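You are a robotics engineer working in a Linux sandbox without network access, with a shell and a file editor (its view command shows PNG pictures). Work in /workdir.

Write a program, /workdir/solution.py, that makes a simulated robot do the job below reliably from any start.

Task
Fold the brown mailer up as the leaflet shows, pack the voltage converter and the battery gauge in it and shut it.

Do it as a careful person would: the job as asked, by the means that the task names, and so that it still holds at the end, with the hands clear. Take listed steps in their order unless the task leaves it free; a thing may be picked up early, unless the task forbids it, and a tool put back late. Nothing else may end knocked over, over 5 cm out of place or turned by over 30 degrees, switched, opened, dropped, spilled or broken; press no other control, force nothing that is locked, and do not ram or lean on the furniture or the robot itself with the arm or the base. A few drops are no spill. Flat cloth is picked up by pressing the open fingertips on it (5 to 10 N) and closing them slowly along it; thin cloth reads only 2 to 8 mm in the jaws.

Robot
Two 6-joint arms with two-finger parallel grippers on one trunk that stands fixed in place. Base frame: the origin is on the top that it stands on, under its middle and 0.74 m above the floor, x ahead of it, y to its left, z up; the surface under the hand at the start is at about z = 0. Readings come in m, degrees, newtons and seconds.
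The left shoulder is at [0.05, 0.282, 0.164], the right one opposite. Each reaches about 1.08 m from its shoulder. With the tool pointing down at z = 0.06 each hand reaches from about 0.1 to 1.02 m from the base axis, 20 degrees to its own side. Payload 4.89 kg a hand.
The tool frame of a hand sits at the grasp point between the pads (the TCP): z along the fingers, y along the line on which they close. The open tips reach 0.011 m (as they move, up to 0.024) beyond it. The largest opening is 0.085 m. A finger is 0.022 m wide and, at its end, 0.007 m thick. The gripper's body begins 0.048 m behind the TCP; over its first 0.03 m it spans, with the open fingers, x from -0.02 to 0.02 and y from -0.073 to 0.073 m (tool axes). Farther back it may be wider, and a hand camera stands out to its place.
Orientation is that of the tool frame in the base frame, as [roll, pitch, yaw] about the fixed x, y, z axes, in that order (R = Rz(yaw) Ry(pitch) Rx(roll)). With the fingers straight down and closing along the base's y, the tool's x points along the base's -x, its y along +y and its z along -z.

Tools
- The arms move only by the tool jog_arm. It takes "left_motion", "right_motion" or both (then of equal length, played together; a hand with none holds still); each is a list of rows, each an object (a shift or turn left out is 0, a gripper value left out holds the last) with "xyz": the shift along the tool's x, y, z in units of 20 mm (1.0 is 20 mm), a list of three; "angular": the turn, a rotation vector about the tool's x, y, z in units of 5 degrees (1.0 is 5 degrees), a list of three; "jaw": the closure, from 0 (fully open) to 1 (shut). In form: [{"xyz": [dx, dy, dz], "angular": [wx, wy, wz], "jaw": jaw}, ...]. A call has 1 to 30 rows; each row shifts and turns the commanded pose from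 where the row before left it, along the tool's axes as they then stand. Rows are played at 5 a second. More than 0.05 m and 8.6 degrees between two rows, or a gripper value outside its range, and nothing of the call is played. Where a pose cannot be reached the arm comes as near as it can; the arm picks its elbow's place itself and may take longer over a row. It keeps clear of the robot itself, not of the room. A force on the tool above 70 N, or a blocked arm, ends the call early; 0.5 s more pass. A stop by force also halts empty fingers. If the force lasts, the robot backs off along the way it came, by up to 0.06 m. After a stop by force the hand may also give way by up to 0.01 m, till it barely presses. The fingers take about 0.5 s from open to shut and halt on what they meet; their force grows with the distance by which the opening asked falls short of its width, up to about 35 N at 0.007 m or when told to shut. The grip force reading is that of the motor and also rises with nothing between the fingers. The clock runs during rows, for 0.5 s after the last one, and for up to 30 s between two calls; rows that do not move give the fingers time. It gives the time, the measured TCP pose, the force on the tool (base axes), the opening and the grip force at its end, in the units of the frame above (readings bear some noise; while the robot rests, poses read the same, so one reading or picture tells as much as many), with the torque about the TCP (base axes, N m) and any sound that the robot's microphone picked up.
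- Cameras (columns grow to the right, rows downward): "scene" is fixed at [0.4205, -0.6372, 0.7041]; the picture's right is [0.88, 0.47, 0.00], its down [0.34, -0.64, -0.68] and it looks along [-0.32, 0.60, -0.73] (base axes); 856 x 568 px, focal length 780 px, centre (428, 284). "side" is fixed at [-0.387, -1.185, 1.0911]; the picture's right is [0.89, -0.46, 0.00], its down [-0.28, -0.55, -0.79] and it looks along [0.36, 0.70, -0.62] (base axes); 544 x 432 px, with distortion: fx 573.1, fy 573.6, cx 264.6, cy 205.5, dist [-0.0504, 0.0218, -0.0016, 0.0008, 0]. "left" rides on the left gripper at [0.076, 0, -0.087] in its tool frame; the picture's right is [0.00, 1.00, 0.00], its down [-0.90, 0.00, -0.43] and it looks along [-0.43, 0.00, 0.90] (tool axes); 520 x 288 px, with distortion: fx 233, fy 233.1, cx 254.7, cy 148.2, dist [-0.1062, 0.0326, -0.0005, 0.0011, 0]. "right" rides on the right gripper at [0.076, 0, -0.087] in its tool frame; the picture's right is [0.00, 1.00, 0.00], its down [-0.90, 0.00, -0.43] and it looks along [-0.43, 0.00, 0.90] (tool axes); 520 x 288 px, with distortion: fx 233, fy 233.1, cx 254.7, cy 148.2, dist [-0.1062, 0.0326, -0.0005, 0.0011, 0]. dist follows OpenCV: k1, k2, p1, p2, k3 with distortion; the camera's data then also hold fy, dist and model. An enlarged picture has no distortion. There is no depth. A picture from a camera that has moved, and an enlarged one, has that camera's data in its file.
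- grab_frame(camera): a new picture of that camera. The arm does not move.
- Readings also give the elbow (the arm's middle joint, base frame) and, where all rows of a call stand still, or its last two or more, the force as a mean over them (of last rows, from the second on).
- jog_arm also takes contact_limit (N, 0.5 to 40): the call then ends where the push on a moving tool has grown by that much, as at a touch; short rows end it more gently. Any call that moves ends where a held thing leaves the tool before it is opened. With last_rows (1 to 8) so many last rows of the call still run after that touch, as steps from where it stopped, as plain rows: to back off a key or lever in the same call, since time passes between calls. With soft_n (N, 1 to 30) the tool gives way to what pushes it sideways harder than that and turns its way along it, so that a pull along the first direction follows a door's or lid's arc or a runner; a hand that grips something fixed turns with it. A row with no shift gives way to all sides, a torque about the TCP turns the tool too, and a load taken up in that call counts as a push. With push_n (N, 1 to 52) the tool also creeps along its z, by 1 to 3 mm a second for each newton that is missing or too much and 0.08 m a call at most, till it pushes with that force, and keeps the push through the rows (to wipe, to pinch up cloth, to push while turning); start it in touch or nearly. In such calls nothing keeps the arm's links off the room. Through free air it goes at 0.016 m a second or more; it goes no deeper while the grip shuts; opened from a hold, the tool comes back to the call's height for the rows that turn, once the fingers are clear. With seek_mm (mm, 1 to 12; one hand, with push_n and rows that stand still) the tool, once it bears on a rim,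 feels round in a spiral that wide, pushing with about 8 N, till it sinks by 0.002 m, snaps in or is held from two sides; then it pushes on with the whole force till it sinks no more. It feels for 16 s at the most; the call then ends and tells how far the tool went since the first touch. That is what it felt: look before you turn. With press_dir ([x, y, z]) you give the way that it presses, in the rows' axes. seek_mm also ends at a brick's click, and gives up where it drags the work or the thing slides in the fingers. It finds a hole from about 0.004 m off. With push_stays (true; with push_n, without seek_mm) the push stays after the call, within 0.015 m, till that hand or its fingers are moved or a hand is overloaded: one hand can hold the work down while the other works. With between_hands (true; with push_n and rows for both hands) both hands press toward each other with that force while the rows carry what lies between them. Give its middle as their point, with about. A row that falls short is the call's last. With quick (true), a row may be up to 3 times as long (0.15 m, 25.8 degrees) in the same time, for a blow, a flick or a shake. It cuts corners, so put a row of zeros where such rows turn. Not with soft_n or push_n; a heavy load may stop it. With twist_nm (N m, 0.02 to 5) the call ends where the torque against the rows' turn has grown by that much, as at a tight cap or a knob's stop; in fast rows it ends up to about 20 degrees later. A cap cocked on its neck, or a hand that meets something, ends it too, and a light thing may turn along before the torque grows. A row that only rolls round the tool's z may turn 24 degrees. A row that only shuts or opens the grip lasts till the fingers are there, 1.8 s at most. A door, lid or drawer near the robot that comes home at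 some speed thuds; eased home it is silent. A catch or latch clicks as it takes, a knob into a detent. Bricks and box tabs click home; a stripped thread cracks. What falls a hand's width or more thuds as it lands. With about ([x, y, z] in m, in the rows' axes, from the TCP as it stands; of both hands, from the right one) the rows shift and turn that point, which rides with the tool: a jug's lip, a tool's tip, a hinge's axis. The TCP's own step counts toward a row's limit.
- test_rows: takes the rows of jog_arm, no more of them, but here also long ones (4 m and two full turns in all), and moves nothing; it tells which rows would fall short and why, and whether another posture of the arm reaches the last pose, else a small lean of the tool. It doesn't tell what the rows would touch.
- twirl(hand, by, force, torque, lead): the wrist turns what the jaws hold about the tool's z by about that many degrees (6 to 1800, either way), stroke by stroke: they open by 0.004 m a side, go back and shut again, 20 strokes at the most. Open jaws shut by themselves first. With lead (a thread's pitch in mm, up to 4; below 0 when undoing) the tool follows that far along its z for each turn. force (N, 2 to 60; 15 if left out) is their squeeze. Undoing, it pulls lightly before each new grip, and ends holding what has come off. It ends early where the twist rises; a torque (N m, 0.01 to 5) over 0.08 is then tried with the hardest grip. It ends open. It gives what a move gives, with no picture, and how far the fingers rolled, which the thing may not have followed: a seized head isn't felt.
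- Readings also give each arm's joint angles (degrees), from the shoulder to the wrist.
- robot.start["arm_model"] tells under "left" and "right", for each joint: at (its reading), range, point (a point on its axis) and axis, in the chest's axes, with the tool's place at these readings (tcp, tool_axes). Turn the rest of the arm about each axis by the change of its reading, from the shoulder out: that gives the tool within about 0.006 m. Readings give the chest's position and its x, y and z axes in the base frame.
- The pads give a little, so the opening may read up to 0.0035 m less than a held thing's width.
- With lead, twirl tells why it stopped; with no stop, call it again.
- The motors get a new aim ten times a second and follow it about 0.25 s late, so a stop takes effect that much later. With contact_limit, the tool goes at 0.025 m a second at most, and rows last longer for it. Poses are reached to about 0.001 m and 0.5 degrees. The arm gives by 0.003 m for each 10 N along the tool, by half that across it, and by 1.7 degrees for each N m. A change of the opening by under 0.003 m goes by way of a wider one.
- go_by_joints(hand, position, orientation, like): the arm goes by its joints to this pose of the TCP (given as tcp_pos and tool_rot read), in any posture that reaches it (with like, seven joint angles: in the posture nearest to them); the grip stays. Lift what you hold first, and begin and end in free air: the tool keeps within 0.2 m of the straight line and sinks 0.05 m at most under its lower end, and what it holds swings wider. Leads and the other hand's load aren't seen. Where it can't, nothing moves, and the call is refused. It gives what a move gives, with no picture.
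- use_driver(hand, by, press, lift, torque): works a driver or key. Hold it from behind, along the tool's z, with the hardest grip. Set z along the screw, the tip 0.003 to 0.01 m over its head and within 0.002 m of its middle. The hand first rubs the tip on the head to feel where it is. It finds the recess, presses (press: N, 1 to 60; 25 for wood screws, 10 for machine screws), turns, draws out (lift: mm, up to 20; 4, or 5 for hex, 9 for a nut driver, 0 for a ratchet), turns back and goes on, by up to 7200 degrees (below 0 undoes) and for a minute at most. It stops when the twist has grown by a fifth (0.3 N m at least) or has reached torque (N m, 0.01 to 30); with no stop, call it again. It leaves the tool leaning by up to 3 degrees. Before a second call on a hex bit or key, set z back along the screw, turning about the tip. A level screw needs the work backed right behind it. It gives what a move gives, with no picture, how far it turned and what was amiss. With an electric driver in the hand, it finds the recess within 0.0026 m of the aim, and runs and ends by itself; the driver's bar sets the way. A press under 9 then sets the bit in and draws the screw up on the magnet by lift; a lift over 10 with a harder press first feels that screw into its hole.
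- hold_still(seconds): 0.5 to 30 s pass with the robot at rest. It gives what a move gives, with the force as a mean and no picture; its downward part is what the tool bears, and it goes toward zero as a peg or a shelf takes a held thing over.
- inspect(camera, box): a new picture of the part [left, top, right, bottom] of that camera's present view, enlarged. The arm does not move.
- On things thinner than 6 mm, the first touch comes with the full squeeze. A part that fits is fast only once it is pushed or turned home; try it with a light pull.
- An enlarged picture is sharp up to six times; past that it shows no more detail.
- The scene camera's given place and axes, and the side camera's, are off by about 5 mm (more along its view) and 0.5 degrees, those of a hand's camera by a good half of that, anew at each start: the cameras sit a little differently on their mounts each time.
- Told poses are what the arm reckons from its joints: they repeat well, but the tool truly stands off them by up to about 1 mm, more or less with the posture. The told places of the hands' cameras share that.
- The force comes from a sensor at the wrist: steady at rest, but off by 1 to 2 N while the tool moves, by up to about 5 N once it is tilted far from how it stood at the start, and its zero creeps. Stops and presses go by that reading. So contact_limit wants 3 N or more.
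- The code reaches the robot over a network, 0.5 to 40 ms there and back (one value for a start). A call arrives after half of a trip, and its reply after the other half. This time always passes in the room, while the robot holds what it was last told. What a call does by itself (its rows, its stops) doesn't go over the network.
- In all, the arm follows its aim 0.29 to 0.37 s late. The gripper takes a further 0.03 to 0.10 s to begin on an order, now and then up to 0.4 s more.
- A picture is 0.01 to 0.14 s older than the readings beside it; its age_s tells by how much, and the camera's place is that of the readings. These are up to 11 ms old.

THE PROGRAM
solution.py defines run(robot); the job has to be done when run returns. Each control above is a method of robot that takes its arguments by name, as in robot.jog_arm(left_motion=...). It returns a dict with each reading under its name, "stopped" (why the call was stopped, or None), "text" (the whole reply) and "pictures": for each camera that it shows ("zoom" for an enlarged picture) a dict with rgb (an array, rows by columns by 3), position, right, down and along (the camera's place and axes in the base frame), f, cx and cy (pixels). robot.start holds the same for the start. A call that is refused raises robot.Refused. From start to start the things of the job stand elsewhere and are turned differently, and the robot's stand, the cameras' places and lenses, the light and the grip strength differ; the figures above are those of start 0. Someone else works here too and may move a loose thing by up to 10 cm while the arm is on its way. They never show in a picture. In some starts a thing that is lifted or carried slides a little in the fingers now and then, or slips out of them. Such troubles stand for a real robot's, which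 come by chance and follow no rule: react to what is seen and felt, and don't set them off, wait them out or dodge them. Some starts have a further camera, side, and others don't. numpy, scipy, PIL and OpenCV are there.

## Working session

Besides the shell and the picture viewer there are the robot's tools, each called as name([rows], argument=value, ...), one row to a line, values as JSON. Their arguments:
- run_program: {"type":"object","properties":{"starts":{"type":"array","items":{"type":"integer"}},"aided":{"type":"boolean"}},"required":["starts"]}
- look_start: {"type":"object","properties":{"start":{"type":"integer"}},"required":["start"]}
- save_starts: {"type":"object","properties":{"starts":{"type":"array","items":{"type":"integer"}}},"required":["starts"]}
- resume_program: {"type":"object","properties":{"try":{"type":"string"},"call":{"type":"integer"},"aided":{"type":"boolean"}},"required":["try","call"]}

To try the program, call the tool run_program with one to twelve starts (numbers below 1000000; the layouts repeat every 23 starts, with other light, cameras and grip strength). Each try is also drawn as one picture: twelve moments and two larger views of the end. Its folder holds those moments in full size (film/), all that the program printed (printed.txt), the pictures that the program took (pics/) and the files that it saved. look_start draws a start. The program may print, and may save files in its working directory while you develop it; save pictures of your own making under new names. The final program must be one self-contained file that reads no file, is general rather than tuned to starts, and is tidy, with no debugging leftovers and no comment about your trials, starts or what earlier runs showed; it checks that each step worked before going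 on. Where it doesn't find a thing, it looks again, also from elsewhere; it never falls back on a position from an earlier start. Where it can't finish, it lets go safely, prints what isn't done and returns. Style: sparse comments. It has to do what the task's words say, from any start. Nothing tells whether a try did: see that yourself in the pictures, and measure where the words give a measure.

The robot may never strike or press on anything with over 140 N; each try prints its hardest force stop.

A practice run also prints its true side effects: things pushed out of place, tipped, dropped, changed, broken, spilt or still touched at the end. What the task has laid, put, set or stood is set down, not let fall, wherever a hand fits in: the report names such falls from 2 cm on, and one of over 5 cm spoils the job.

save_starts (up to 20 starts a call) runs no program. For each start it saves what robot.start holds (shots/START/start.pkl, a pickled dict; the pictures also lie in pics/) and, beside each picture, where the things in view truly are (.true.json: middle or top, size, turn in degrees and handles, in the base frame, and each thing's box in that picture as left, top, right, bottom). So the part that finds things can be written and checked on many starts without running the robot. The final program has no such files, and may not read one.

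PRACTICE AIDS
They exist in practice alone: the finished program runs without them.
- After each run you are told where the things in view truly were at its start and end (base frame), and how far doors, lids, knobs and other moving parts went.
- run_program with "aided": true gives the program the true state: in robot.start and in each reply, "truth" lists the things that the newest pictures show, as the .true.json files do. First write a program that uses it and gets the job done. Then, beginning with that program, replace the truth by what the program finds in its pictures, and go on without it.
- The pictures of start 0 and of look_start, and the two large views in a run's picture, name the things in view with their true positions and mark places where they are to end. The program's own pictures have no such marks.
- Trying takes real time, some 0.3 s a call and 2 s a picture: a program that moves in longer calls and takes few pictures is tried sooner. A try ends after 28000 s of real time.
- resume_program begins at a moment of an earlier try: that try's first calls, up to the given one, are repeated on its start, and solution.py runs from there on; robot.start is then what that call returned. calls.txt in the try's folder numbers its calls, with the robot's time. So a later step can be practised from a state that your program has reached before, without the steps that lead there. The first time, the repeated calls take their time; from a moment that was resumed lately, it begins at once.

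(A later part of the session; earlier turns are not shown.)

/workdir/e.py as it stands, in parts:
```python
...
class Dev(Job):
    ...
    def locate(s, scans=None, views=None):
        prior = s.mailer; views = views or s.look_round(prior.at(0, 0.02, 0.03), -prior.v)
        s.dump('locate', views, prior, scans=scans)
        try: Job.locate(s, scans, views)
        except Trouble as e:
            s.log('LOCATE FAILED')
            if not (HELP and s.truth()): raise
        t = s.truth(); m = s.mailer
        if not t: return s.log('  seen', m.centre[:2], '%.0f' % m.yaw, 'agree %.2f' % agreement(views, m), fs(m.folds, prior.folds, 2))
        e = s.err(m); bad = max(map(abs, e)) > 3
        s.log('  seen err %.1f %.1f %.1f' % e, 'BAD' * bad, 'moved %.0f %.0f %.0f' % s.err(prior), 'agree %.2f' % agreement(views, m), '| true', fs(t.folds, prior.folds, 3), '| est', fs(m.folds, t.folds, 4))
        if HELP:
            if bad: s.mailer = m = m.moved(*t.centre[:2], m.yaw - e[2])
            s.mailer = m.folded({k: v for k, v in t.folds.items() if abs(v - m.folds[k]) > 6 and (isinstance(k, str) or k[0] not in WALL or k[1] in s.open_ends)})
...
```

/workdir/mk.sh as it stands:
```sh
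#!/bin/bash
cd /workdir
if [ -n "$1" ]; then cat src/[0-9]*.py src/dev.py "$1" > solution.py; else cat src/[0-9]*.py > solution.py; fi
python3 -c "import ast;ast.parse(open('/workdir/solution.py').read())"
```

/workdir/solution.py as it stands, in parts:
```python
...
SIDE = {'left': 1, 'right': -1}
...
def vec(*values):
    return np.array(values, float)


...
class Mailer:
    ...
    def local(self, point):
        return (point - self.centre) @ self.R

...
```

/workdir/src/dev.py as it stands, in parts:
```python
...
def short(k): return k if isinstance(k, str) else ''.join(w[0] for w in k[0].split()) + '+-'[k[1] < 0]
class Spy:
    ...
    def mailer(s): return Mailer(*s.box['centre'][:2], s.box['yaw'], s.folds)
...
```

```bash
cd /workdir && cat src/50_job.py src/dev.py
```

```text
# ---- the job

MIDDLE = vec(0.2, 0, 0)
SEEN = 0.06  # the agreement of the pictures with a mailer that is where it is thought to be


class Hands:
    """Looking, and the small moves that all steps share."""

    def __init__(self, robot):
        self.robot, self.rig = robot, Rig(robot)
        self.mounts = {hand: np.zeros(6) for hand in SIDE}
        self.mailer, self.bench, self.fixed, self.things = None, None, NOTHING, []
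        self.load = None

    def room(self, without=None):
        return np.vstack([self.fixed] + [thing.balls(0.009, 0.011) for thing in self.things if thing is not without])

    def obstacles(self):
        return np.vstack([self.room(), self.mailer.balls() if self.mailer else NOTHING])

    def travel(self, hand, pose):
        self.rig.travel(hand, pose, self.obstacles(), self.load)

    def park(self, hand):
        if np.linalg.norm(self.rig.aim[hand][0] - REST[hand][0]) > 0.01:
            self.travel(hand, REST[hand])

    def snap(self, hand):
        picture = self.robot.grab_frame(camera=hand)['pictures'][hand]
        return View(hand, picture, np.vstack([POST, ARM_FEET, *map(self.rig.bodies, SIDE)]), self.mounts)

    def look(self, hand, target, side, distance=0.36, tilts=(22, 8, 35)):
        """A picture of a point, from as near to the given side as the hand can get; None if it cannot."""
        hard, bodies = self.obstacles(), self.rig.bodies(OTHER[hand])
        for roll, tilt in itertools.product((0, 30, -30, 60, -60, 90, -90, 135, -135, 180), tilts):
            pose = viewpoint(target, distance, turn(Z, roll) @ unit(side), tilt)
            if clearance(hand, [pose], hard, bodies) > 0.02 and self.rig.route(hand, pose, hard, tries=0):
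                self.travel(hand, pose)
                return self.snap(hand)
        return None

    def look_round(self, target, side, **options):
        views = []
        for hand, s in SIDE.items():
            views.append(self.look(hand, target, side + 0.8 * s * Y, **options))
            self.park(hand)
        return [view for view in views if view]

    def overview(self, spots):
        views = []
        for hand, s in SIDE.items():
            for x, y, tilt in spots:
                self.travel(hand, viewpoint(vec(x, y * s, 0), 0.47, -X, tilt))
                views.append(self.snap(hand))
            self.park(hand)
        return views

    def survey(self):
        paths = {}
        for hand, pose in self.rig.aim.items():
            up = shifted(pose, max(0, 0.34 - pose[0][2]) * Z)
            paths[hand] = through([pose] + around_shoulder(hand, [up] + between(up, REST[hand], 0.03), 0))
        if not self.rig.play(paths):
            raise Trouble('the hands were stopped on their way from the start')
        views = self.overview([(0.2, 0.2, 0), (0.24, 0, 0), (0, 0.12, -28)])
        blank = search_mailer(views, Mailer(*MIDDLE[:2], 0), (0.22, 0.32), np.arange(-180, 180, 2.5))
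        views += self.look_round(blank.at(0, 0.04, 0), X)
        self.mailer = refine(views, blank, calibrate=list(SIDE), windows=(5, 4, 3, 2, 2))
        if agreement(views, self.mailer) < SEEN:
            raise Trouble('the flat mailer is not in sight')
        self.bench = Bench(views)
        self.fixed = np.vstack([self.bench.leaflet_balls(), self.bench.tray.balls(0.006, 0.006, hollow=True) if self.bench.tray else NOTHING])
        self.things = self.bench.find_things(views, (0.15, 0), (0.3, 0.42), 0.002)

    def locate(self, scans=None, views=None):
        """Finds the mailer anew, and the angles of the creases named in scans."""
        for side in (-self.mailer.v, self.mailer.u, -self.mailer.u):
            views = views or self.look_round(self.mailer.at(0, 0.02, 0.03), side)
            found = fit_mailer(views, self.mailer, scans or {})
            if agreement(views, found) < SEEN:
                found = fit_mailer(views, search_mailer(views, found, (0.13, 0.13), np.arange(-45, 46, 2.5)), scans or {})
            if agreement(views, found) >= SEEN:
                self.mailer = found
                return
            views = None
        raise Trouble('the mailer is not in sight')

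    def approach(self, hand, pose):
        """Goes to a pose over the mailer and makes sure that it still lies there."""
        self.travel(hand, pose)
        self.confirm(hand)

    def confirm(self, hand):
        views = [self.snap(hand)]
        found = refine(views, self.mailer, windows=(8, 5, 3))
        if agreement(views, found) < SEEN / 2 or np.linalg.norm(found.centre - self.mailer.centre) > 0.005:
            raise Trouble('the mailer does not lie where it was')

    def hold_down(self, hand, path, force):
        self.rig.move(hand, path[1])
        if not self.rig.touch(hand, -0.016 * Z):
            raise Trouble('nothing under the hand that should hold the mailer down')
        self.rig.press(hand, force)

    def pinch(self, hand, path):
        self.rig.move(hand, path[1], step=0.006, contact_limit=12)
        self.rig.grip(hand, 1)
        if not 0.001 < self.rig.opening(hand) < 0.006:
            raise Trouble('the fingers did not close on the card')

    def draw_back(self, hand, distance=0.055):
        """Lets go of what the hand pinches or presses on."""
        rig = self.rig
        if rig.aim[hand][2] > 0.9 and rig.opening(hand) > 0.001:
            rig.grip(hand, jaw_for(0.03))
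        rig.move(hand, shifted(rig.aim[hand], -distance * rig.aim[hand][1][:, 2]), step=0.02)
        rig.resync(hand)

    def clear_off(self):
        """Takes both hands away from the mailer."""
        for hand in SIDE:
            if gap(hand_balls([self.rig.aim[hand]]), self.obstacles()) < 0.008:
                self.draw_back(hand)
        for hand in sorted(SIDE, key=lambda h: not self.rig.route(h, REST[h], self.obstacles(), tries=0)):
            self.park(hand)

    def arrange(self, make_works):
        """Slides the mailer to where one of the works can be done: (work, leading hand, paths)."""
        for need in (GOOD - 0.003, FAIR, FAIR, 0):
            works, room = list(make_works(self.mailer)), self.room()
            best = best_work(works, self.mailer, room, self.bench, 0, 0.02)
            if best and best[0] >= min(need, best[1].most - 0.002):
                break
            move = find_place(works, self.mailer, room, self.bench, best[0] + 0.002 if best else FAIR)
            if not move:
                break
            self.slide(*move)
            best = None
        if not best:
            raise Trouble('the hands find no room to work')
        return best[1:]

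    def slide(self, place, hand, path):
        self.approach(hand, path[0])
        if self.mailer.folds['front'] > 45:
            self.pinch(hand, path)
            self.mailer = place
            self.rig.move(hand, *path[2:], step=0.015, swing=4, carrying=True)
        else:
            self.hold_down(hand, path, 15)
            self.mailer = place
            level = [shifted(pose, self.rig.aim[hand][0] - path[2][0]) for pose in path[3:]]
            self.rig.move(hand, *level, step=0.004, push_n=15, press_dir=(path[2][1].T @ -Z).tolist())
            self.rig.resync(hand)
        self.draw_back(hand)
        self.locate()


class Job(Hands):
    def __init__(self, robot):
        super().__init__(robot)
        self.open_ends, self.free_slots = [1, -1], [1, -1]

    def angle(self, name):
        return self.mailer.folds[name]

    def expect(self, folds):
        self.mailer = self.mailer.folded(folds)

    def settled_force(self, hand, path):
        self.rig.play({hand: path + path[-1:] * 2})
        return self.rig.force(hand)

    def pry(self, hand, pose):
        """Raises the flat front wall by rubbing a fingertip up its edge, pressed toward the crease."""
        rig, out, R = self.rig, -self.mailer.v, pose[1]
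        hinge = self.mailer.at(self.mailer.local(pose[0])[0], -HINGE_V, CARD / 2)
        self.travel(hand, pose)
        ground = rig.aim[hand][0][2] - reach_of(1) if rig.touch(hand, -0.012 * Z, step=0.0015) else 0
        zero = self.settled_force(hand, [(vec(*pose[0][:2], ground + 0.0008 + reach_of(1)), R, 1)])
        if not rig.touch(hand, -0.016 * out, step=0.001):
            raise Trouble("the finger did not meet the front wall's edge")
        tip = rig.aim[hand][0] + R @ tip_corner(R, 1, -out) - hinge
        radius, low = tip @ out, np.degrees(np.arctan2(tip[2], tip @ out))
        force, done = self.settled_force(hand, [rig.aim[hand]]) - zero, 0
        for angle in (0, 0, 8, 16, 26, 38, 50):
            radius -= np.clip((12.5 - force @ (cos(done) * out + sin(done) * Z)) / 3500, -0.002, 0.003)
            arc = [tip_at(hinge + radius * (cos(a) * out + sin(a) * Z), R, -out) for a in np.linspace(done, angle, 4) + low]
            force, done = self.settled_force(hand, arc) - zero, angle
        rig.move(hand, shifted(rig.aim[hand], 0.012 * out), step=0.004)

    def fold_front(self):
        _, hand, (stroke, press) = self.arrange(front_works)
        self.approach(OTHER[hand], press[0])
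        self.hold_down(OTHER[hand], press, 30)
        if self.angle('front') < 14:
            self.pry(hand, stroke[0])
        else:
            self.travel(hand, stroke[2])
        self.rig.move(hand, *stroke[2:], step=0.01)
        self.expect({'front': 79})
        self.rig.wait(10)
        self.rig.move(hand, *stroke[:11:-1], shifted(stroke[11], -0.02 * self.mailer.v))

    def crease_back(self):
        """With the back wall held down, lifts the floor by the front wall, so that the lid then stands off the table."""
        _, hand, (swing, press) = self.arrange(crease_works)
        self.approach(hand, swing[0])
        self.pinch(hand, swing)
        self.travel(OTHER[hand], press[0])
        self.hold_down(OTHER[hand], press, 25)
        self.rig.move(hand, *swing[2:], step=0.01, swing=4)
        self.rig.wait(2)
        self.rig.move(hand, *swing[:6:-1], step=0.01, swing=4)
        self.draw_back(OTHER[hand], 0.08)
        self.expect({'back': 26})
        self.park(OTHER[hand])
        self.rig.move(hand, *swing[7:1:-1], step=0.01, swing=4)

    def fold_back(self):
        _, hand, (stroke, press) = self.arrange(back_works)
        self.approach(OTHER[hand], press[0])
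        self.hold_down(OTHER[hand], press, 35)
        self.travel(hand, stroke[0])
        self.rig.move(hand, *stroke[:7], step=0.012)
        self.rig.move(hand, *stroke[7:37], step=0.02)
        self.expect({'back': 94, 'front': 69, ('back ear', 1): -33, ('back ear', -1): -33})
        self.rig.move(hand, *stroke[37:46], step=0.004)
        self.rig.wait(20)
        self.rig.move(hand, *stroke[46:])

    def sweep(self, hand, panel, path, rest):
        self.travel(hand, path[0])
        self.rig.move(hand, *path[:-9], step=0.01)
        self.expect({panel: rest})
        self.rig.wait(4)
        self.rig.move(hand, *path[-9:])

    def hold_front(self, hand, path):
        self.approach(hand, path[0])
        self.pinch(hand, path)
        self.rig.move(hand, path[3])
        self.expect({'front': 89, 'back': min(91, self.angle('back'))})

    def close_end(self):
        """Folds both ears in, rolls the end panel over them and presses its tab home."""
        work, hand, (hold, roll, *ears, seat) = self.arrange(lambda mailer: end_works(mailer, self.open_ends))
        rig, helper, end = self.rig, OTHER[hand], work.end
        self.hold_front(helper, hold)
        for name, path in zip(('back ear', 'front ear'), ears):
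            if self.angle((name, end)) < 75:
                self.sweep(hand, (name, end), path, 84)
        self.travel(hand, roll[0])
        rig.move(helper, hold[4], swing=3)
        rig.move(hand, roll[1], step=0.015)
        rig.move(helper, hold[3], swing=2)
        rig.move(hand, *roll[1:], shifted(roll[-1], -0.003 * Z), step=0.008)
        rig.grip(hand, 1, 4)
        thickness = rig.opening(hand)
        self.expect({(name, end): 90 for name in (*WALL, 'front ear', 'back ear')})
        self.draw_back(hand)
        if not 0.007 < thickness < 0.012:
            raise Trouble(f'the rolled wall is {thickness * 1000:.0f} mm thick')
        self.travel(hand, seat[0])
        rig.move(hand, seat[1])
        if not rig.touch(hand, -0.014 * Z, force=9, step=0.001):
            raise Trouble('the rolled wall does not stand')
        self.draw_back(hand, 0.03)
        self.open_ends.remove(end)

    def bend_wing(self):
        ends = [end for end in (1, -1) if self.angle(('wing', end)) < 87]
        work, hand, (hold, path) = self.arrange(lambda mailer: wing_works(mailer, ends))
        self.hold_front(OTHER[hand], hold)
        self.sweep(hand, ('wing', work.end), path, 93)

    def bend_flap(self):
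        _, hand, (hold, path) = self.arrange(flap_works)
        self.hold_front(OTHER[hand], hold)
        self.travel(hand, path[0])
        self.pinch(hand, path)
        self.rig.move(hand, *path[2:])
        self.expect({'flap': 39})
        self.rig.wait(3)
        self.rig.move(hand, *path[-2:-10:-1])
        self.draw_back(hand)

    def shut_lid(self):
        _, hand, (stroke, press) = self.arrange(shut_works)
        self.approach(OTHER[hand], press[0])
        self.hold_down(OTHER[hand], press, 30)
        self.travel(hand, stroke[0])
        for first in range(0, len(stroke), 4):
            if not self.rig.go(hand, *stroke[first:first + 4], step=0.005, contact_limit=25):
                self.rig.move(hand, *stroke[first::-1])
                raise Trouble('the lid jams')
        self.expect({'lid': 89, 'flap': 90})
        self.rig.touch(hand, -0.012 * Z, force=12)
        self.rig.wait(2)
        self.draw_back(hand)

    def transfers(self, thing, spots, height, hands=tuple(SIDE), enough=0.001):
        """The ways to take a block to one of the spots: (room, hand, grip, spot)."""
        hard = np.vstack([self.room(thing), self.mailer.balls()])
        hard = hard[hard[:, 2] > 0.004] - GIVE
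        for hand, grip in itertools.product(hands, thing_grips(thing)):
            room = clearance(hand, grip, hard, PARKED[OTHER[hand]], enough=enough)
            for spot in spots if room >= enough else ():
                free = min(room, clearance(hand, set_down(grip[1], thing, spot, height), hard, PARKED[OTHER[hand]], enough=enough))
                if free >= enough:
                    yield min(free, 0.015), hand, grip, spot

    def carry_thing(self, thing, spots, height):
        """Takes a block to the best of the spots and returns that spot."""
        rig = self.rig
        way = max(self.transfers(thing, spots, height), key=lambda way: way[0], default=None)
        if way is None:
            raise Trouble('no hand can take the thing there')
        _, hand, grip, spot = way
        self.travel(hand, grip[0])
        seen = self.bench.find_things([self.snap(hand)], thing.centre[:2], (0.06, 0.06))
        seen = min(seen, key=lambda block: np.linalg.norm(block.centre - thing.centre), default=None)
        self.note_thing(thing, seen)
        rig.move(hand, shifted(grip[1], 0.022 * Z))
        if rig.touch(hand, -0.022 * Z, force=5):
            if rig.aim[hand][0][2] > grip[1][0][2] + 0.008:
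                raise Trouble('a finger came down on the thing')
            rig.move(hand, shifted(rig.aim[hand], 0.002 * Z))
        held = rig.aim[hand]
        rig.grip(hand, 1)
        if not 0.025 < rig.opening(hand) < 0.045:
            raise Trouble('the fingers did not close on the thing')
        balls = thing.balls(0.009, 0.01)
        self.load = np.column_stack([(balls[:, :3] - held[0]) @ held[1], balls[:, 3]])
        self.things.remove(thing)
        over, down = [(*pose[:2], 1.0) for pose in set_down(held, thing, spot, height)]
        rig.move(hand, (*grip[0][:2], 1.0), step=0.02, carrying=True)
        self.travel(hand, over)
        rig.move(hand, shifted(down, 0.012 * Z), step=0.005, contact_limit=6, carrying=True)
        rig.touch(hand, -0.018 * Z, force=4, step=0.0015)
        width = rig.opening(hand)
        rig.grip(hand, jaw_for(width + 0.009))
        self.load = None
        rig.move(hand, shifted(rig.aim[hand], height * Z), step=0.02)
        if width < 0.025:
            raise Trouble('the thing slipped from the fingers')
        return spot

    def note_thing(self, thing, seen):
        pass

    def in_the_way(self):
        card, tray = self.mailer.balls(), self.bench.tray
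        return [thing for thing in self.things if not (tray and tray.covers(thing.centre))
                and (np.linalg.norm(thing.centre - MIDDLE) < 0.215 or gap(thing.balls(0.009, 0.009), card) < 0.025)]

    def put_aside(self, thing=None):
        thing = thing or self.in_the_way()[0]
        others = np.vstack([self.room(thing), self.mailer.balls(), POST, ARM_FEET])
        grid = itertools.product(np.arange(0.1, 0.36, 0.02), np.sign(thing.centre[1]) * np.arange(0.2, 0.37, 0.02), range(0, 360, 45))
        spots = [Block((x, y), yaw, thing.length, thing.width) for x, y, yaw in grid if self.bench.holds(vec(x, y), 0.05)]
        spots = [spot for spot in spots if np.linalg.norm(spot.centre - MIDDLE) > 0.23 and gap(spot.balls(0.009, 0.009, 0.02), others) > 0.02]
        spots.sort(key=lambda spot: np.linalg.norm(spot.centre - vec(0.27, np.sign(spot.centre[1]) * 0.3, 0)))
        self.things.append(self.carry_thing(thing, spots[:40], 0.04))

    def pack(self):
        thing = self.things[0]

        def works(mailer):
            hard = self.room(thing) - GIVE
            for hand in SIDE:
                grips = [grip[1] for grip in thing_grips(thing) if clearance(hand, grip, hard, PARKED[OTHER[hand]]) > GOOD]
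                paths = [set_down(grip, thing, slot, 0.08) for grip in grips for slot in slots(mailer, thing, self.free_slots)]
                if paths:
                    yield Work(mailer, 0, [Step(True, paths, mailer.balls(without=['floor']))], hands=[hand])

        if max((work.most for work in works(self.mailer)), default=0) < FAIR:
            return self.put_aside(thing)
        self.arrange(works)
        slot = self.carry_thing(thing, slots(self.mailer, thing, self.free_slots), 0.08)
        self.free_slots.remove(np.sign(self.mailer.local(slot.centre)[0]))

    def steps(self):
        """In order: what is to be done, how, whether it is done, and the creases to read afterwards."""
        def span(*limits):
            return np.arange(*limits)

        wings = ('wing', 1), ('wing', -1)
        yield 'clearing the work place', self.put_aside, lambda: not self.in_the_way(), None
        yield 'folding the front wall', self.fold_front, lambda: self.angle('front') > 62, {'front': span(0, 100, 4)}
        yield 'creasing the back wall', self.crease_back, lambda: self.angle('back') > 12, {'back': span(0, 42, 1.5)}
        yield 'folding the back wall', self.fold_back, lambda: self.angle('back') > 84, {'back': span(0, 106, 2), 'front': span(55, 92, 3)}
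        yield 'rolling the ends', self.close_end, lambda: not self.open_ends, {}
        yield 'packing', self.pack, lambda: not self.free_slots, None
        yield 'bending the wings', self.bend_wing, lambda: min(map(self.angle, wings)) > 87, dict.fromkeys(wings, span(0, 110, 4))
        yield 'bending the tuck flap', self.bend_flap, lambda: self.angle('flap') > 25, {'flap': span(0, 70, 4)}
        yield 'shutting the lid', self.shut_lid, lambda: self.angle('lid') > 85, {'lid': span(0, 94, 2)}

    def do(self, name, step, done, scans):
        for _ in range(5):
            if done():
                return
            try:
                step()
            except Trouble as trouble:
                print(f'{name}: {trouble}')
                scans = scans or {}
            self.clear_off()
            if scans is not None:
                self.locate(scans)
        if not done():
            raise Trouble(f'{name} did not work')


def run(robot):
    job = Job(robot)
    try:
        job.survey()
        for step in job.steps():
            job.do(*step)
        print('The mailer is folded, packed and shut.')
    except Trouble as trouble:
        print(f'Not done: {trouble}')


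# ======== dev only
import time, pickle
QUIET = True
np.set_printoptions(precision=4, suppress=True, linewidth=160)
def tname(n):
    w = n[13:].split()
    s = {'left': -1, 'right': 1}.get(w[0])
    rest = ' '.join(w[1:] if s else w)
    key = {'front wall': 'front', 'back wall': 'back', 'lid': 'lid', 'tuck flap': 'flap', 'outer wall': 'outer', 'wall top': 'top', 'inner wall': 'inner', 'lid wing': 'wing'}.get(rest, rest)
    return (key, s) if s else key
def short(k): return k if isinstance(k, str) else ''.join(w[0] for w in k[0].split()) + '+-'[k[1] < 0]
class Spy:
    """robot proxy that keeps the newest truth"""
    def __init__(s, robot):
        s._r = robot; s.start = robot.start; s.Refused = robot.Refused; s.truth = robot.start.get('truth', []); s.folds = {}; s.n = 0; s.box = None
        s._take(robot.start)
    def _take(s, r):
        if r.get('truth'):
            s.truth = r['truth']
            for t in s.truth:
                if t['name'] == 'brown mailer': s.box = t
                elif 'now' in t and t['name'].startswith('brown mailer'): s.folds[tname(t['name'])] = t['now']
    def __getattr__(s, name):
        def f(**kw):
            r = getattr(s._r, name)(**kw); s.n += 1; s._take(r)
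            if r.get('stopped') and not (kw.get('contact_limit', 99) < 10 and 'changed by' in r['stopped']): print('   [%d] stop: %s' % (s.n, r['stopped'][11:75]))
            if name == 'jog_arm':
                extra = [l for l in r['text'].split('\n') if not l.startswith(('time', 'left_', 'right_', 'chest', 'left joints', 'right joints', 'stopped'))]
                extra = [l for l in extra if not l.startswith('stopped') and 'the commanded pose' not in l]
                if extra: print('   [%d]' % s.n, str(extra)[:200])
            return r
        return f
    def mailer(s): return Mailer(*s.box['centre'][:2], s.box['yaw'], s.folds)
    def thing(s, name): return next((t for t in s.truth if t['name'] == name), None)
def tell(rig, tag, *cams):
    s = rig.robot
    for c in cams: s.grab_frame(camera=c)
    m = s.mailer()
    print('[%d] t=%.0f %s' % (s.n, rig.reading['time'], tag), s.box['centre'], s.box['yaw'], 'tilt', s.box['tilt'], ' '.join('%s=%.0f' % (short(k), v) for k, v in s.folds.items() if abs(v) > 1.5 and not (isinstance(k, tuple) and k[0] != 'wing' and abs(v - 90) < 7 and QUIET)),
          '|', *['%s F%s' % (h[0], (rig.force(h) @ m.R).round(1)) for h in SIDE])
    return m


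def why(hand, path, hard, bodies=NOTHING):
    up, lo, slack = arm_balls(hand, path); own = hand_balls(path)
    apart = np.linalg.norm(own[:, PADS:, None, :3] - up[:, None, :, :3], axis=3) - own[:, PADS:, None, 3] - up[:, None, :, 3]
    x, y, z, r = np.hstack([own[:, PADS:], lo, up]).T
    t = {'reach': slack, 'self': apart.min(), 'table': (z - r).min() + .01, 'behind': (x - r).min() + ELBOW_ROOM[0], 'beside': ELBOW_ROOM[1] - (abs(y) + r).max()}
    for n, p in (('hand', own), ('lower', lo), ('upper', up)):
        for k, b in (('post', POST), ('room', hard), ('other', bodies)): t[n + '-' + k] = gap(p, b)
    n = min(t, key=t.get); return '%s %.0f' % (n, t[n] * 1000)
def explain(works, room, place=None):
    for w in works:
        for h in w.hands:
            pl = place or w.mailer; out = []
            for st in w.steps:
                who = h if st.leading else OTHER[h]; hard = np.vstack([room, placed(st.tall, w.mailer, pl)])
                P = [[carried(p, w.mailer, pl) for p in sampled(path)] for path in st.paths]
                k = int(np.argmax([min(r, clearance(who, p, hard)) for r, p in zip(st.rooms, P)]))
                out.append('%s#%d card %.0f %s' % (who[0], k, st.rooms[k] * 1000, why(who, P[k], hard)))
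            print('  end', w.end, 'space %.0f' % (1000 * gap(placed(w.space, w.mailer, pl), np.vstack([room, POST]))), ' ; '.join(out))
```

```bash
cd /workdir; for s in 0 20; do head -12 runs/044_start$s/log.txt; done; ls runs/044_start5 runs/044_start5/film; sed -n 40,76p runs/044_start5/calls.txt | cut -c1-260
```

```text
[28] t=65 survey err 0.9 -0.5 -0.1 agree 0.25 leaf [0.414 0.004 2.   ] [-0.05   0.626] things [[0.207, -0.288], [0.111, -0.102]]
[28] t=65 clearing the work place
[31] t=80   thing ([3.5, 0.8], 1, 61, 30) close ([3.0, 1.5], 0, 62, 32)
[42] t=108 folding the front wall
[42] t=108   plan left -1 room 11 [4, 4] cpu 0
[44] t=115   confirm agree 0.28 shift 1.5 true 0.9 -0.5 -0.1
Traceback (most recent call last):
  File "solution.py", line 1707, in run
    for step in job.steps(): job.do(*step)
                             ~~~~~~^^^^^^^
  File "solution.py", line 1701, in do
    Job.do(s, name, logged, done, scans)
[25] t=61 survey err -0.0 -0.3 0.3 agree 0.27 leaf [ -0.102  -0.044 190.   ] [-0.35  0.35] things [[0.283, 0.222], [0.185, 0.355]]
[25] t=61 folding the front wall
[25] t=61   plan left 1 room 20 [2, 76] cpu 0
[27] t=70   confirm agree 0.27 shift 0.6 true -0.0 -0.3 0.3
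Traceback (most recent call last):
  File "solution.py", line 1707, in run
    for step in job.steps(): job.do(*step)
                             ~~~~~~^^^^^^^
  File "solution.py", line 1701, in do
    Job.do(s, name, logged, done, scans)
    ~~~~~~^^^^^^^^^^^^^^^^^^^^^^^^^^^^^^
  File "solution.py", line 1571, in do
runs/044_start5:
calls.txt
d01_survey.pkl
d02_thing.pkl
d03_confirm.pkl
d04_locate.pkl
film
film.png
log.txt
pics
printed.txt
solution.py

runs/044_start5/film:
00_0s.png
01_13s.png
02_33s.png
03_50s.png
04_63s.png
05_80s.png
06_102s.png
07_118s.png
08_131s.png
09_147s.png
10_179s.png
11_198s.png
40 95.8 s jog_arm
41 97.0 s jog_arm
42 102.3 s jog_arm
43 107.4 s jog_arm
44 107.4 s grab_frame
45 108.7 s jog_arm
46 110.5 s jog_arm
47 112.3 s jog_arm
48 118.0 s jog_arm
49 120.1 s jog_arm
50 121.4 s jog_arm
51 124.6 s jog_arm
52 125.8 s jog_arm
53 127.7 s jog_arm
54 129.5 s jog_arm
55 131.3 s jog_arm
56 133.2 s jog_arm
57 135.0 s jog_arm
58 136.8 s jog_arm
59 138.7 s jog_arm
60 140.1 s jog_arm
61 146.5 s jog_arm
62 157.1 s hold_still
63 160.5 s jog_arm
64 161.7 s jog_arm
65 167.5 s jog_arm
66 168.3 s jog_arm
67 173.0 s jog_arm
68 178.8 s jog_arm
69 179.7 s jog_arm
70 179.7 s grab_frame
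71 185.9 s jog_arm
72 191.8 s jog_arm
73 191.9 s grab_frame
74 198.1 s jog_arm
```

```bash
cd /workdir && ls runs/044_start5/*.png; cat runs/044_start5/printed.txt | head
```

```text
runs/044_start5/film.png
FAIL can't multiply sequence by non-int of type 'numpy.bool'
```

```bash
cd /workdir && python - <<'E'
import re
s=open('e.py').read()
s=s.replace("'BAD' * bad","'BAD' * bool(bad)")
open('e.py','w').write(s)
s=open('src/dev.py').read()
s=s.replace("""            if name == 'jog_arm':
""","""            if name != 'grab_frame' and s.box:
                m = s.mailer()
                with open('trace.txt', 'a') as o:
                    print(s.n, '%.0f' % r['time'], name[0], ' '.join('%s=%s' % (k[:9], v if not isinstance(v, list) else len(v)) for k, v in kw.items() if k != 'press_dir').replace('left_moti', 'L').replace('right_mot', 'R'), 'STOP' * bool(r.get('stopped')),
                          *['| %s %s o%.1f F%s' % (h[0], (m.local(vec(*r[h + '_tcp_pos'])) * 1000).round(1).tolist(), r[h + '_opening'] * 1000, (vec(*r[h + '_force']) @ m.R).round(1).tolist()) for h in SIDE if r[h + '_tcp_pos'][2] < .33],
                          '| box', *s.box['centre'], s.box['yaw'], s.box['tilt'], ' '.join('%s=%.0f' % (short(k), v) for k, v in s.folds.items() if abs(v) > 1.5), file=o)
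            if name == 'jog_arm':
""")
open('src/dev.py','w').write(s)
E
./mk.sh e.py; tail -3 solution.py
```

```text
    except Exception as e:
        traceback.print_exc(file=sys.stdout, limit=-4); msg = 'FAIL %s' % e
    t = job.truth(); job.log(msg, t and fs(t.folds)); sys.stdout = out; print(msg)
```

run_program(starts=[5,20,1], aided=true)

```text
start 5: the program ran to its end; ended at 591 s after 210 calls; force stops 0; side effects: none; picture: runs/045_start5/film.png
truly, at the start (base frame, m): brown mailer middle [0.195, -0.178, 0.002], turned 114.0 degrees; voltage converter middle [0.213, 0.263, 0.012], turned -37.0 degrees; brown mailer inside top [0.191, -0.179, 0.003], turned 114.0 degrees; battery gauge middle [0.166, 0.088, 0.009], turned -56.0 degrees; brown mailer left inner wall middle [0.268, -0.345, 0.002], turned to -0.0 degrees (shut 90.0, open 0.0); brown mailer left front ear middle [0.311, -0.244, 0.002], turned to -0.0 degrees (shut 90.0, open 0.0); brown mailer left wall top middle [0.256, -0.316, 0.002], turned to -0.0 degrees (shut 90.0, open 0.0); brown mailer left outer wall middle [0.242, -0.286, 0.002], turned to -0.0 degrees (shut 90.0, open 0.0); blue parts tray middle [0.247, 0.237, 0.006], turned 71.0 degrees
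truly, at the end (base frame, m): brown mailer middle [0.188, -0.182, 0.002], turned 124.0 degrees; voltage converter middle [0.213, 0.263, 0.012], turned -37.0 degrees; brown mailer inside top [0.185, -0.184, 0.003], turned 124.0 degrees; battery gauge middle [0.282, 0.339, 0.009], turned 135.0 degrees; brown mailer left inner wall middle [0.291, -0.333, 0.002], turned to -0.0 degrees (shut 90.0, open 0.0)
truly, parts that move: brown mailer left inner wall turns from 90 (shut) to 0 (open) degrees: -0 at the start, -0 to -0 on the way, -0 at the end; brown mailer left front ear turns from 90 (shut) to 0 (open) degrees: -0 at the start, -0 to -0 on the way, 0 at the end; brown mailer left wall top turns from 90 (shut) to 0 (open) degrees: -0 at the start, -0 to -0 on the way, -0 at the end; brown mailer left outer wall turns from 90 (shut) to 0 (open) degrees: -0 at the start, -0 to 0.2 on the way, 0.2 at the end; brown mailer right inner wall turns from 90 (shut) to 0 (open) degrees: -0 at the start, -0 to -0 on the way, -0 at the end; brown mailer right front ear turns from 90 (shut) to 0 (open) degrees: -0 at the start, -0 to 0.2 on the way, 0.1 at the end; brown mailer front wall turns from 90 (shut) to 0 (open) degrees: 0 at the start, 0 to 6.5 on the way, 0 at the end; brown mailer right outer wall turns from 90 (shut) to 0 (open) degrees: -0 at the start, -0 to 0.2 on the way, 0.1 at the end
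FAIL folding the front wall did not work

start 20: the program ran to its end; ended at 514 s after 174 calls; force stops 0; side effects: none; picture: runs/045_start20/film.png
truly, at the start (base frame, m): brown mailer middle [0.177, -0.098, 0.002], turned 58.0 degrees; voltage converter middle [0.283, 0.222, 0.008], turned 172.0 degrees; brown mailer inside top [0.173, -0.096, 0.003], turned 58.0 degrees; battery gauge middle [0.188, 0.358, 0.009], turned -164.0 degrees; brass thumb nut middle [0.115, 0.962, 0.11], turned 90.0 degrees; motor end cover middle [0.115, 1.0, 0.092], turned 90.0 degrees; burnt brushplate middle [0.1, 0.81, 0.008], turned 102.0 degrees; brass thumb nut middle [0.115, 1.038, 0.11], turned 90.0 degrees; brown mailer right front ear middle [0.301, -0.049, 0.002], turned to -0.0 degrees (shut 90.0, open 0.0); brown mailer right inner wall middle [0.273, 0.057, 0.002], turned to -0.0 degrees (shut 90.0, open 0.0)
truly, at the end (base frame, m): brown mailer middle [0.276, -0.077, 0.025], turned 28.0 degrees; voltage converter middle [0.283, 0.222, 0.008], turned 172.0 degrees; brown mailer inside top [0.274, -0.073, 0.024], turned 28.0 degrees; battery gauge middle [0.188, 0.358, 0.009], turned -164.0 degrees
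truly, parts that move: brown mailer right front ear turns from 90 (shut) to 0 (open) degrees: -0 at the start, -0 to -0 on the way, 0 at the end; brown mailer right inner wall turns from 90 (shut) to 0 (open) degrees: -0 at the start, -0 to -0 on the way, -0 at the end; brown mailer right wall top turns from 90 (shut) to 0 (open) degrees: -0 at the start, -0 to -0 on the way, -0 at the end; brown mailer right back ear turns from 90 (shut) to 0 (open) degrees: 0 at the start, 0 to 0.1 on the way, 0.1 at the end; brown mailer right outer wall turns from 90 (shut) to 0 (open) degrees: -0 at the start, -0 to 0.9 on the way, 0.1 at the end; brown mailer right lid wing turns from 90 (shut) to 0 (open) degrees: 0 at the start, 0 to 0.1 on the way, 0.1 at the end; brown mailer front wall turns from 90 (shut) to 0 (open) degrees: 0 at the start, 0 to 130.2 on the way, 72.6 at the end; brown mailer back wall turns from 90 (shut) to 0 (open) degrees: -0 at the start, -0 to 59 on the way, 25.8 at the end
FAIL folding the back wall did not work

start 1: the program ran to its end; ended at 550 s after 194 calls; force stops 0; side effects: none; picture: runs/045_start1/film.png
truly, at the start (base frame, m): brown mailer middle [0.217, -0.124, 0.002], turned 110.0 degrees; voltage converter middle [0.095, 0.209, 0.012], turned -68.0 degrees; brown mailer inside top [0.214, -0.125, 0.003], turned 110.0 degrees; battery gauge middle [0.33, 0.281, 0.009], turned 140.0 degrees; brown mailer left front ear middle [0.328, -0.198, 0.002], turned to -0.0 degrees (shut 90.0, open 0.0); brown mailer front wall middle [0.293, -0.097, 0.002], turned to 0.0 degrees (shut 90.0, open 0.0); brown mailer left inner wall middle [0.279, -0.296, 0.002], turned to -0.0 degrees (shut 90.0, open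 0.0); brown mailer left wall top middle [0.268, -0.266, 0.002], turned to -0.0 degrees (shut 90.0, open 0.0)
truly, at the end (base frame, m): brown mailer middle [0.21, -0.123, 0.002], turned 119.0 degrees; voltage converter middle [0.095, 0.209, 0.012], turned -68.0 degrees; brown mailer inside top [0.207, -0.125, 0.003], turned 119.0 degrees; battery gauge middle [0.33, 0.281, 0.009], turned 140.0 degrees
truly, parts that move: brown mailer left front ear turns from 90 (shut) to 0 (open) degrees: -0 at the start, -0 to -0 on the way, 0 at the end; brown mailer front wall turns from 90 (shut) to 0 (open) degrees: 0 at the start, 0 to 6.5 on the way, -0 at the end; brown mailer left inner wall turns from 90 (shut) to 0 (open) degrees: -0 at the start, -0 to -0 on the way, -0 at the end; brown mailer left wall top turns from 90 (shut) to 0 (open) degrees: -0 at the start, -0 to -0 on the way, -0 at the end; brown mailer right inner wall turns from 90 (shut) to 0 (open) degrees: -0 at the start, -0 to -0 on the way, -0 at the end; brown mailer right front ear turns from 90 (shut) to 0 (open) degrees: -0 at the start, -0 to -0 on the way, 0 at the end; brown mailer right wall top turns from 90 (shut) to 0 (open) degrees: -0 at the start, -0 to -0 on the way, -0 at the end; brown mailer right outer wall turns from 90 (shut) to 0 (open) degrees: -0 at the start, -0 to 0.1 on the way, 0.1 at the end
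FAIL folding the front wall did not work
```

```bash
cd /workdir && cut -c1-220 runs/045_start20/log.txt | head -40; sed -n 28,52p runs/045_start1/trace.txt | cut -c1-240
```

```text
[25] t=60 survey err -0.0 -0.4 0.3 agree 0.27 leaf [ -0.102  -0.044 190.   ] [-0.35  0.35] things [[0.284, 0.222], [0.185, 0.355]]
[25] t=60 folding the front wall
[25] t=60   plan left 1 room 20 [2, 76] cpu 0
[28] t=71   confirm agree 0.27 shift 0.9 true -0.0 -0.4 0.3
[63] t=170   seen err -0.3 -0.2 0.4  moved -2 -5 -2 agree 0.29 | true  | est 
[63] t=170 creasing the back wall
[63] t=170   slide left [ 0.23  -0.105] 15.0
[66] t=178   confirm agree 0.29 shift 0.7 true -0.3 -0.2 0.4
[80] t=210   seen err 0.2 -0.1 0.1  moved 0 0 0 agree 0.29 | true  | est 
[80] t=210   plan left 1 room 11 [2, 63] cpu 3
[82] t=217   confirm agree 0.32 shift 1.0 true 0.2 -0.1 0.1
[111] t=305   seen err 0.2 -4.4 0.2 BAD moved -37 -2 -12 agree 0.19 | true  | est front=91 back=0
[111] t=305 folding the back wall
[111] t=305   slide left [ 0.255 -0.105] 0.0
[113] t=316   confirm agree 0.18 shift 1.0 true 2.2 6.7 1.0
folding the back wall: moved (truth)
[122] t=347   seen err 0.6 -4.2 -0.2 BAD moved -1 0 0 agree 0.19 | true  | est front=89 back=-9
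[122] t=347 folding the back wall
[122] t=347   slide left [ 0.255 -0.105] 0.0
[124] t=357   confirm agree 0.14 shift 4.8 true 7.1 9.0 4.0
folding the back wall: moved (truth)
[136] t=391   seen err -0.4 -4.2 -0.4 BAD moved -1 -2 1 agree 0.20 | true  | est front=96 back=0
[136] t=391 folding the back wall
[136] t=391   slide left [ 0.28 -0.07] 0.0
[138] t=401   confirm agree 0.18 shift 0.9 true 3.8 6.0 2.0
folding the back wall: moved (truth)
[148] t=432   seen err 0.6 -4.0 -0.4 BAD moved 2 1 1 agree 0.20 | true  | est front=96 back=0
[148] t=432 folding the back wall
[148] t=432   slide left [ 0.255 -0.105] 0.0
[150] t=441   confirm agree 0.16 shift 1.1 true 2.2 7.8 2.0
folding the back wall: moved (truth)
[161] t=473   seen err -4.9 -3.6 -2.5 BAD moved -18 -4 -4 agree 0.15 | true  | est front=91 back=0
[161] t=473 folding the back wall
[161] t=473   slide left [ 0.28 -0.07] 0.0
[163] t=481   confirm agree 0.17 shift 2.3 true 1.5 7.1 1.0
folding the back wall: moved (truth)
[174] t=514   seen err 0.4 -4.5 -0.2 BAD moved 1 3 1 agree 0.18 | true  | est front=89 back=-9
Traceback (most recent call last):
  File "solution.py", line 1713, in run
    for step in job.steps(): job.do(*step)
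37 93 j L=6  | l [56.6, -121.1, 25.2] o0.0 F[2.7, -8.9, 0.3] | r [-53.5, 28.7, 27.3] o0.0 F[1.9, 8.2, 31.2] | box 0.217 -0.123 0.002 111.0 0 
38 94 j L=6  | l [57.8, -120.9, 31.6] o0.0 F[4.5, -10.4, -1.4] | r [-53.0, 27.5, 27.3] o0.0 F[1.3, 8.4, 31.3] | box 0.216 -0.124 0.002 111.0 0 front=6
39 96 j L=6  | l [53.2, -116.7, 38.5] o0.0 F[0.2, -0.5, 0.2] | r [-53.8, 28.0, 27.3] o0.0 F[1.7, 8.6, 31.3] | box 0.215 -0.123 0.002 112.0 0 
40 98 j L=6  | l [53.6, -111.5, 45.6] o0.0 F[0.3, -0.2, -0.3] | r [-53.9, 27.9, 27.3] o0.0 F[1.9, 7.9, 31.4] | box 0.215 -0.123 0.002 112.0 0 
41 100 j L=6  | l [53.7, -103.1, 52.5] o0.0 F[0.6, -0.8, 0.0] | r [-53.8, 27.8, 27.3] o0.0 F[1.3, 7.9, 31.4] | box 0.215 -0.123 0.002 112.0 0 
42 102 j L=6  | l [54.1, -94.9, 57.8] o0.0 F[0.1, -0.6, 0.0] | r [-53.8, 27.7, 27.3] o0.0 F[1.7, 7.6, 31.5] | box 0.215 -0.123 0.002 112.0 0 
43 104 j L=4  | l [53.8, -107.1, 57.4] o0.0 F[-0.0, 0.2, 0.3] | r [-53.8, 27.7, 27.3] o0.0 F[1.5, 7.6, 31.2] | box 0.215 -0.123 0.002 112.0 0 
44 110 j L=28  | l [57.0, -33.3, 58.5] o0.0 F[0.2, -0.6, 0.2] | r [-53.9, 27.2, 27.3] o0.0 F[1.5, 7.3, 31.4] | box 0.215 -0.123 0.002 112.0 0 
45 120 h seconds=10  | l [57.4, -32.5, 58.6] o0.0 F[0.8, -0.5, 0.3] | r [-53.6, 27.8, 27.3] o0.0 F[1.3, 6.5, 30.8] | box 0.216 -0.123 0.002 112.0 0 
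46 124 j L=14  | l [53.6, -122.4, 60.1] o0.0 F[0.5, 0.5, 1.6] | r [-53.6, 27.8, 27.3] o0.0 F[1.1, 6.0, 30.8] | box 0.216 -0.123 0.002 112.0 0 
47 125 j R=3  | l [53.4, -122.3, 60.0] o0.0 F[0.5, 0.5, 1.4] | r [-61.4, 21.7, 72.8] o0.0 F[0.6, 0.7, -0.4] | box 0.216 -0.123 0.002 112.0 0 
48 131 j L=24  | r [-61.7, 21.4, 73.1] o0.0 F[0.5, 0.4, 0.0] | box 0.216 -0.123 0.002 112.0 0 
49 135 j R=20  | box 0.216 -0.123 0.002 112.0 0 
50 141 j L=24  | l [22.3, -23.9, 288.1] o85.2 F[0.5, -0.3, 0.9] | box 0.216 -0.123 0.002 112.0 0 
52 147 j L=24  | box 0.216 -0.123 0.002 112.0 0 
53 152 j R=25  | r [-36.6, -14.5, 288.3] o85.2 F[0.3, -0.2, -0.1] | box 0.216 -0.123 0.002 112.0 0 
54 153 j R=1  | r [-37.3, -13.9, 286.1] o85.2 F[0.1, -0.2, -0.7] | box 0.216 -0.123 0.002 112.0 0 
56 159 j R=25  | box 0.216 -0.123 0.002 112.0 0 
57 165 j R=20  | r [-53.4, 28.0, 59.3] o0.0 F[0.6, 0.1, 0.1] | box 0.216 -0.123 0.002 112.0 0 
59 166 j R=1  | r [-53.6, 27.9, 36.6] o0.0 F[0.7, 0.6, 0.4] | box 0.216 -0.123 0.002 112.0 0 
60 168 j R=8 contact_l=4.0 STOP | r [-53.6, 28.1, 28.3] o0.0 F[2.1, 0.6, 1.0] | box 0.216 -0.123 0.002 112.0 0 
61 170 j R=6 push_n=30 push_stay=True  | r [-53.2, 27.9, 27.5] o0.0 F[2.3, 9.2, 30.6] | box 0.216 -0.123 0.002 112.0 0 
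62 175 j L=24  | l [58.8, -129.7, 30.4] o0.0 F[0.4, -0.9, 0.4] | r [-53.2, 27.6, 27.5] o0.0 F[1.9, 8.3, 29.9] | box 0.216 -0.123 0.002 112.0 0 
63 177 j L=8 contact_l=4.0 STOP | l [58.5, -129.7, 23.9] o0.0 F[-0.0, -0.3, 0.2] | r [-53.3, 27.6, 27.5] o0.0 F[1.7, 8.3, 29.7] | box 0.216 -0.123 0.002 112.0 0 
64 178 j L=3  | l [58.4, -129.9, 25.0] o0.0 F[0.4, -0.8, 0.4] | r [-53.3, 27.6, 27.5] o0.0 F[1.8, 8.0, 30.0] | box 0.216 -0.123 0.002 112.0 0 
```

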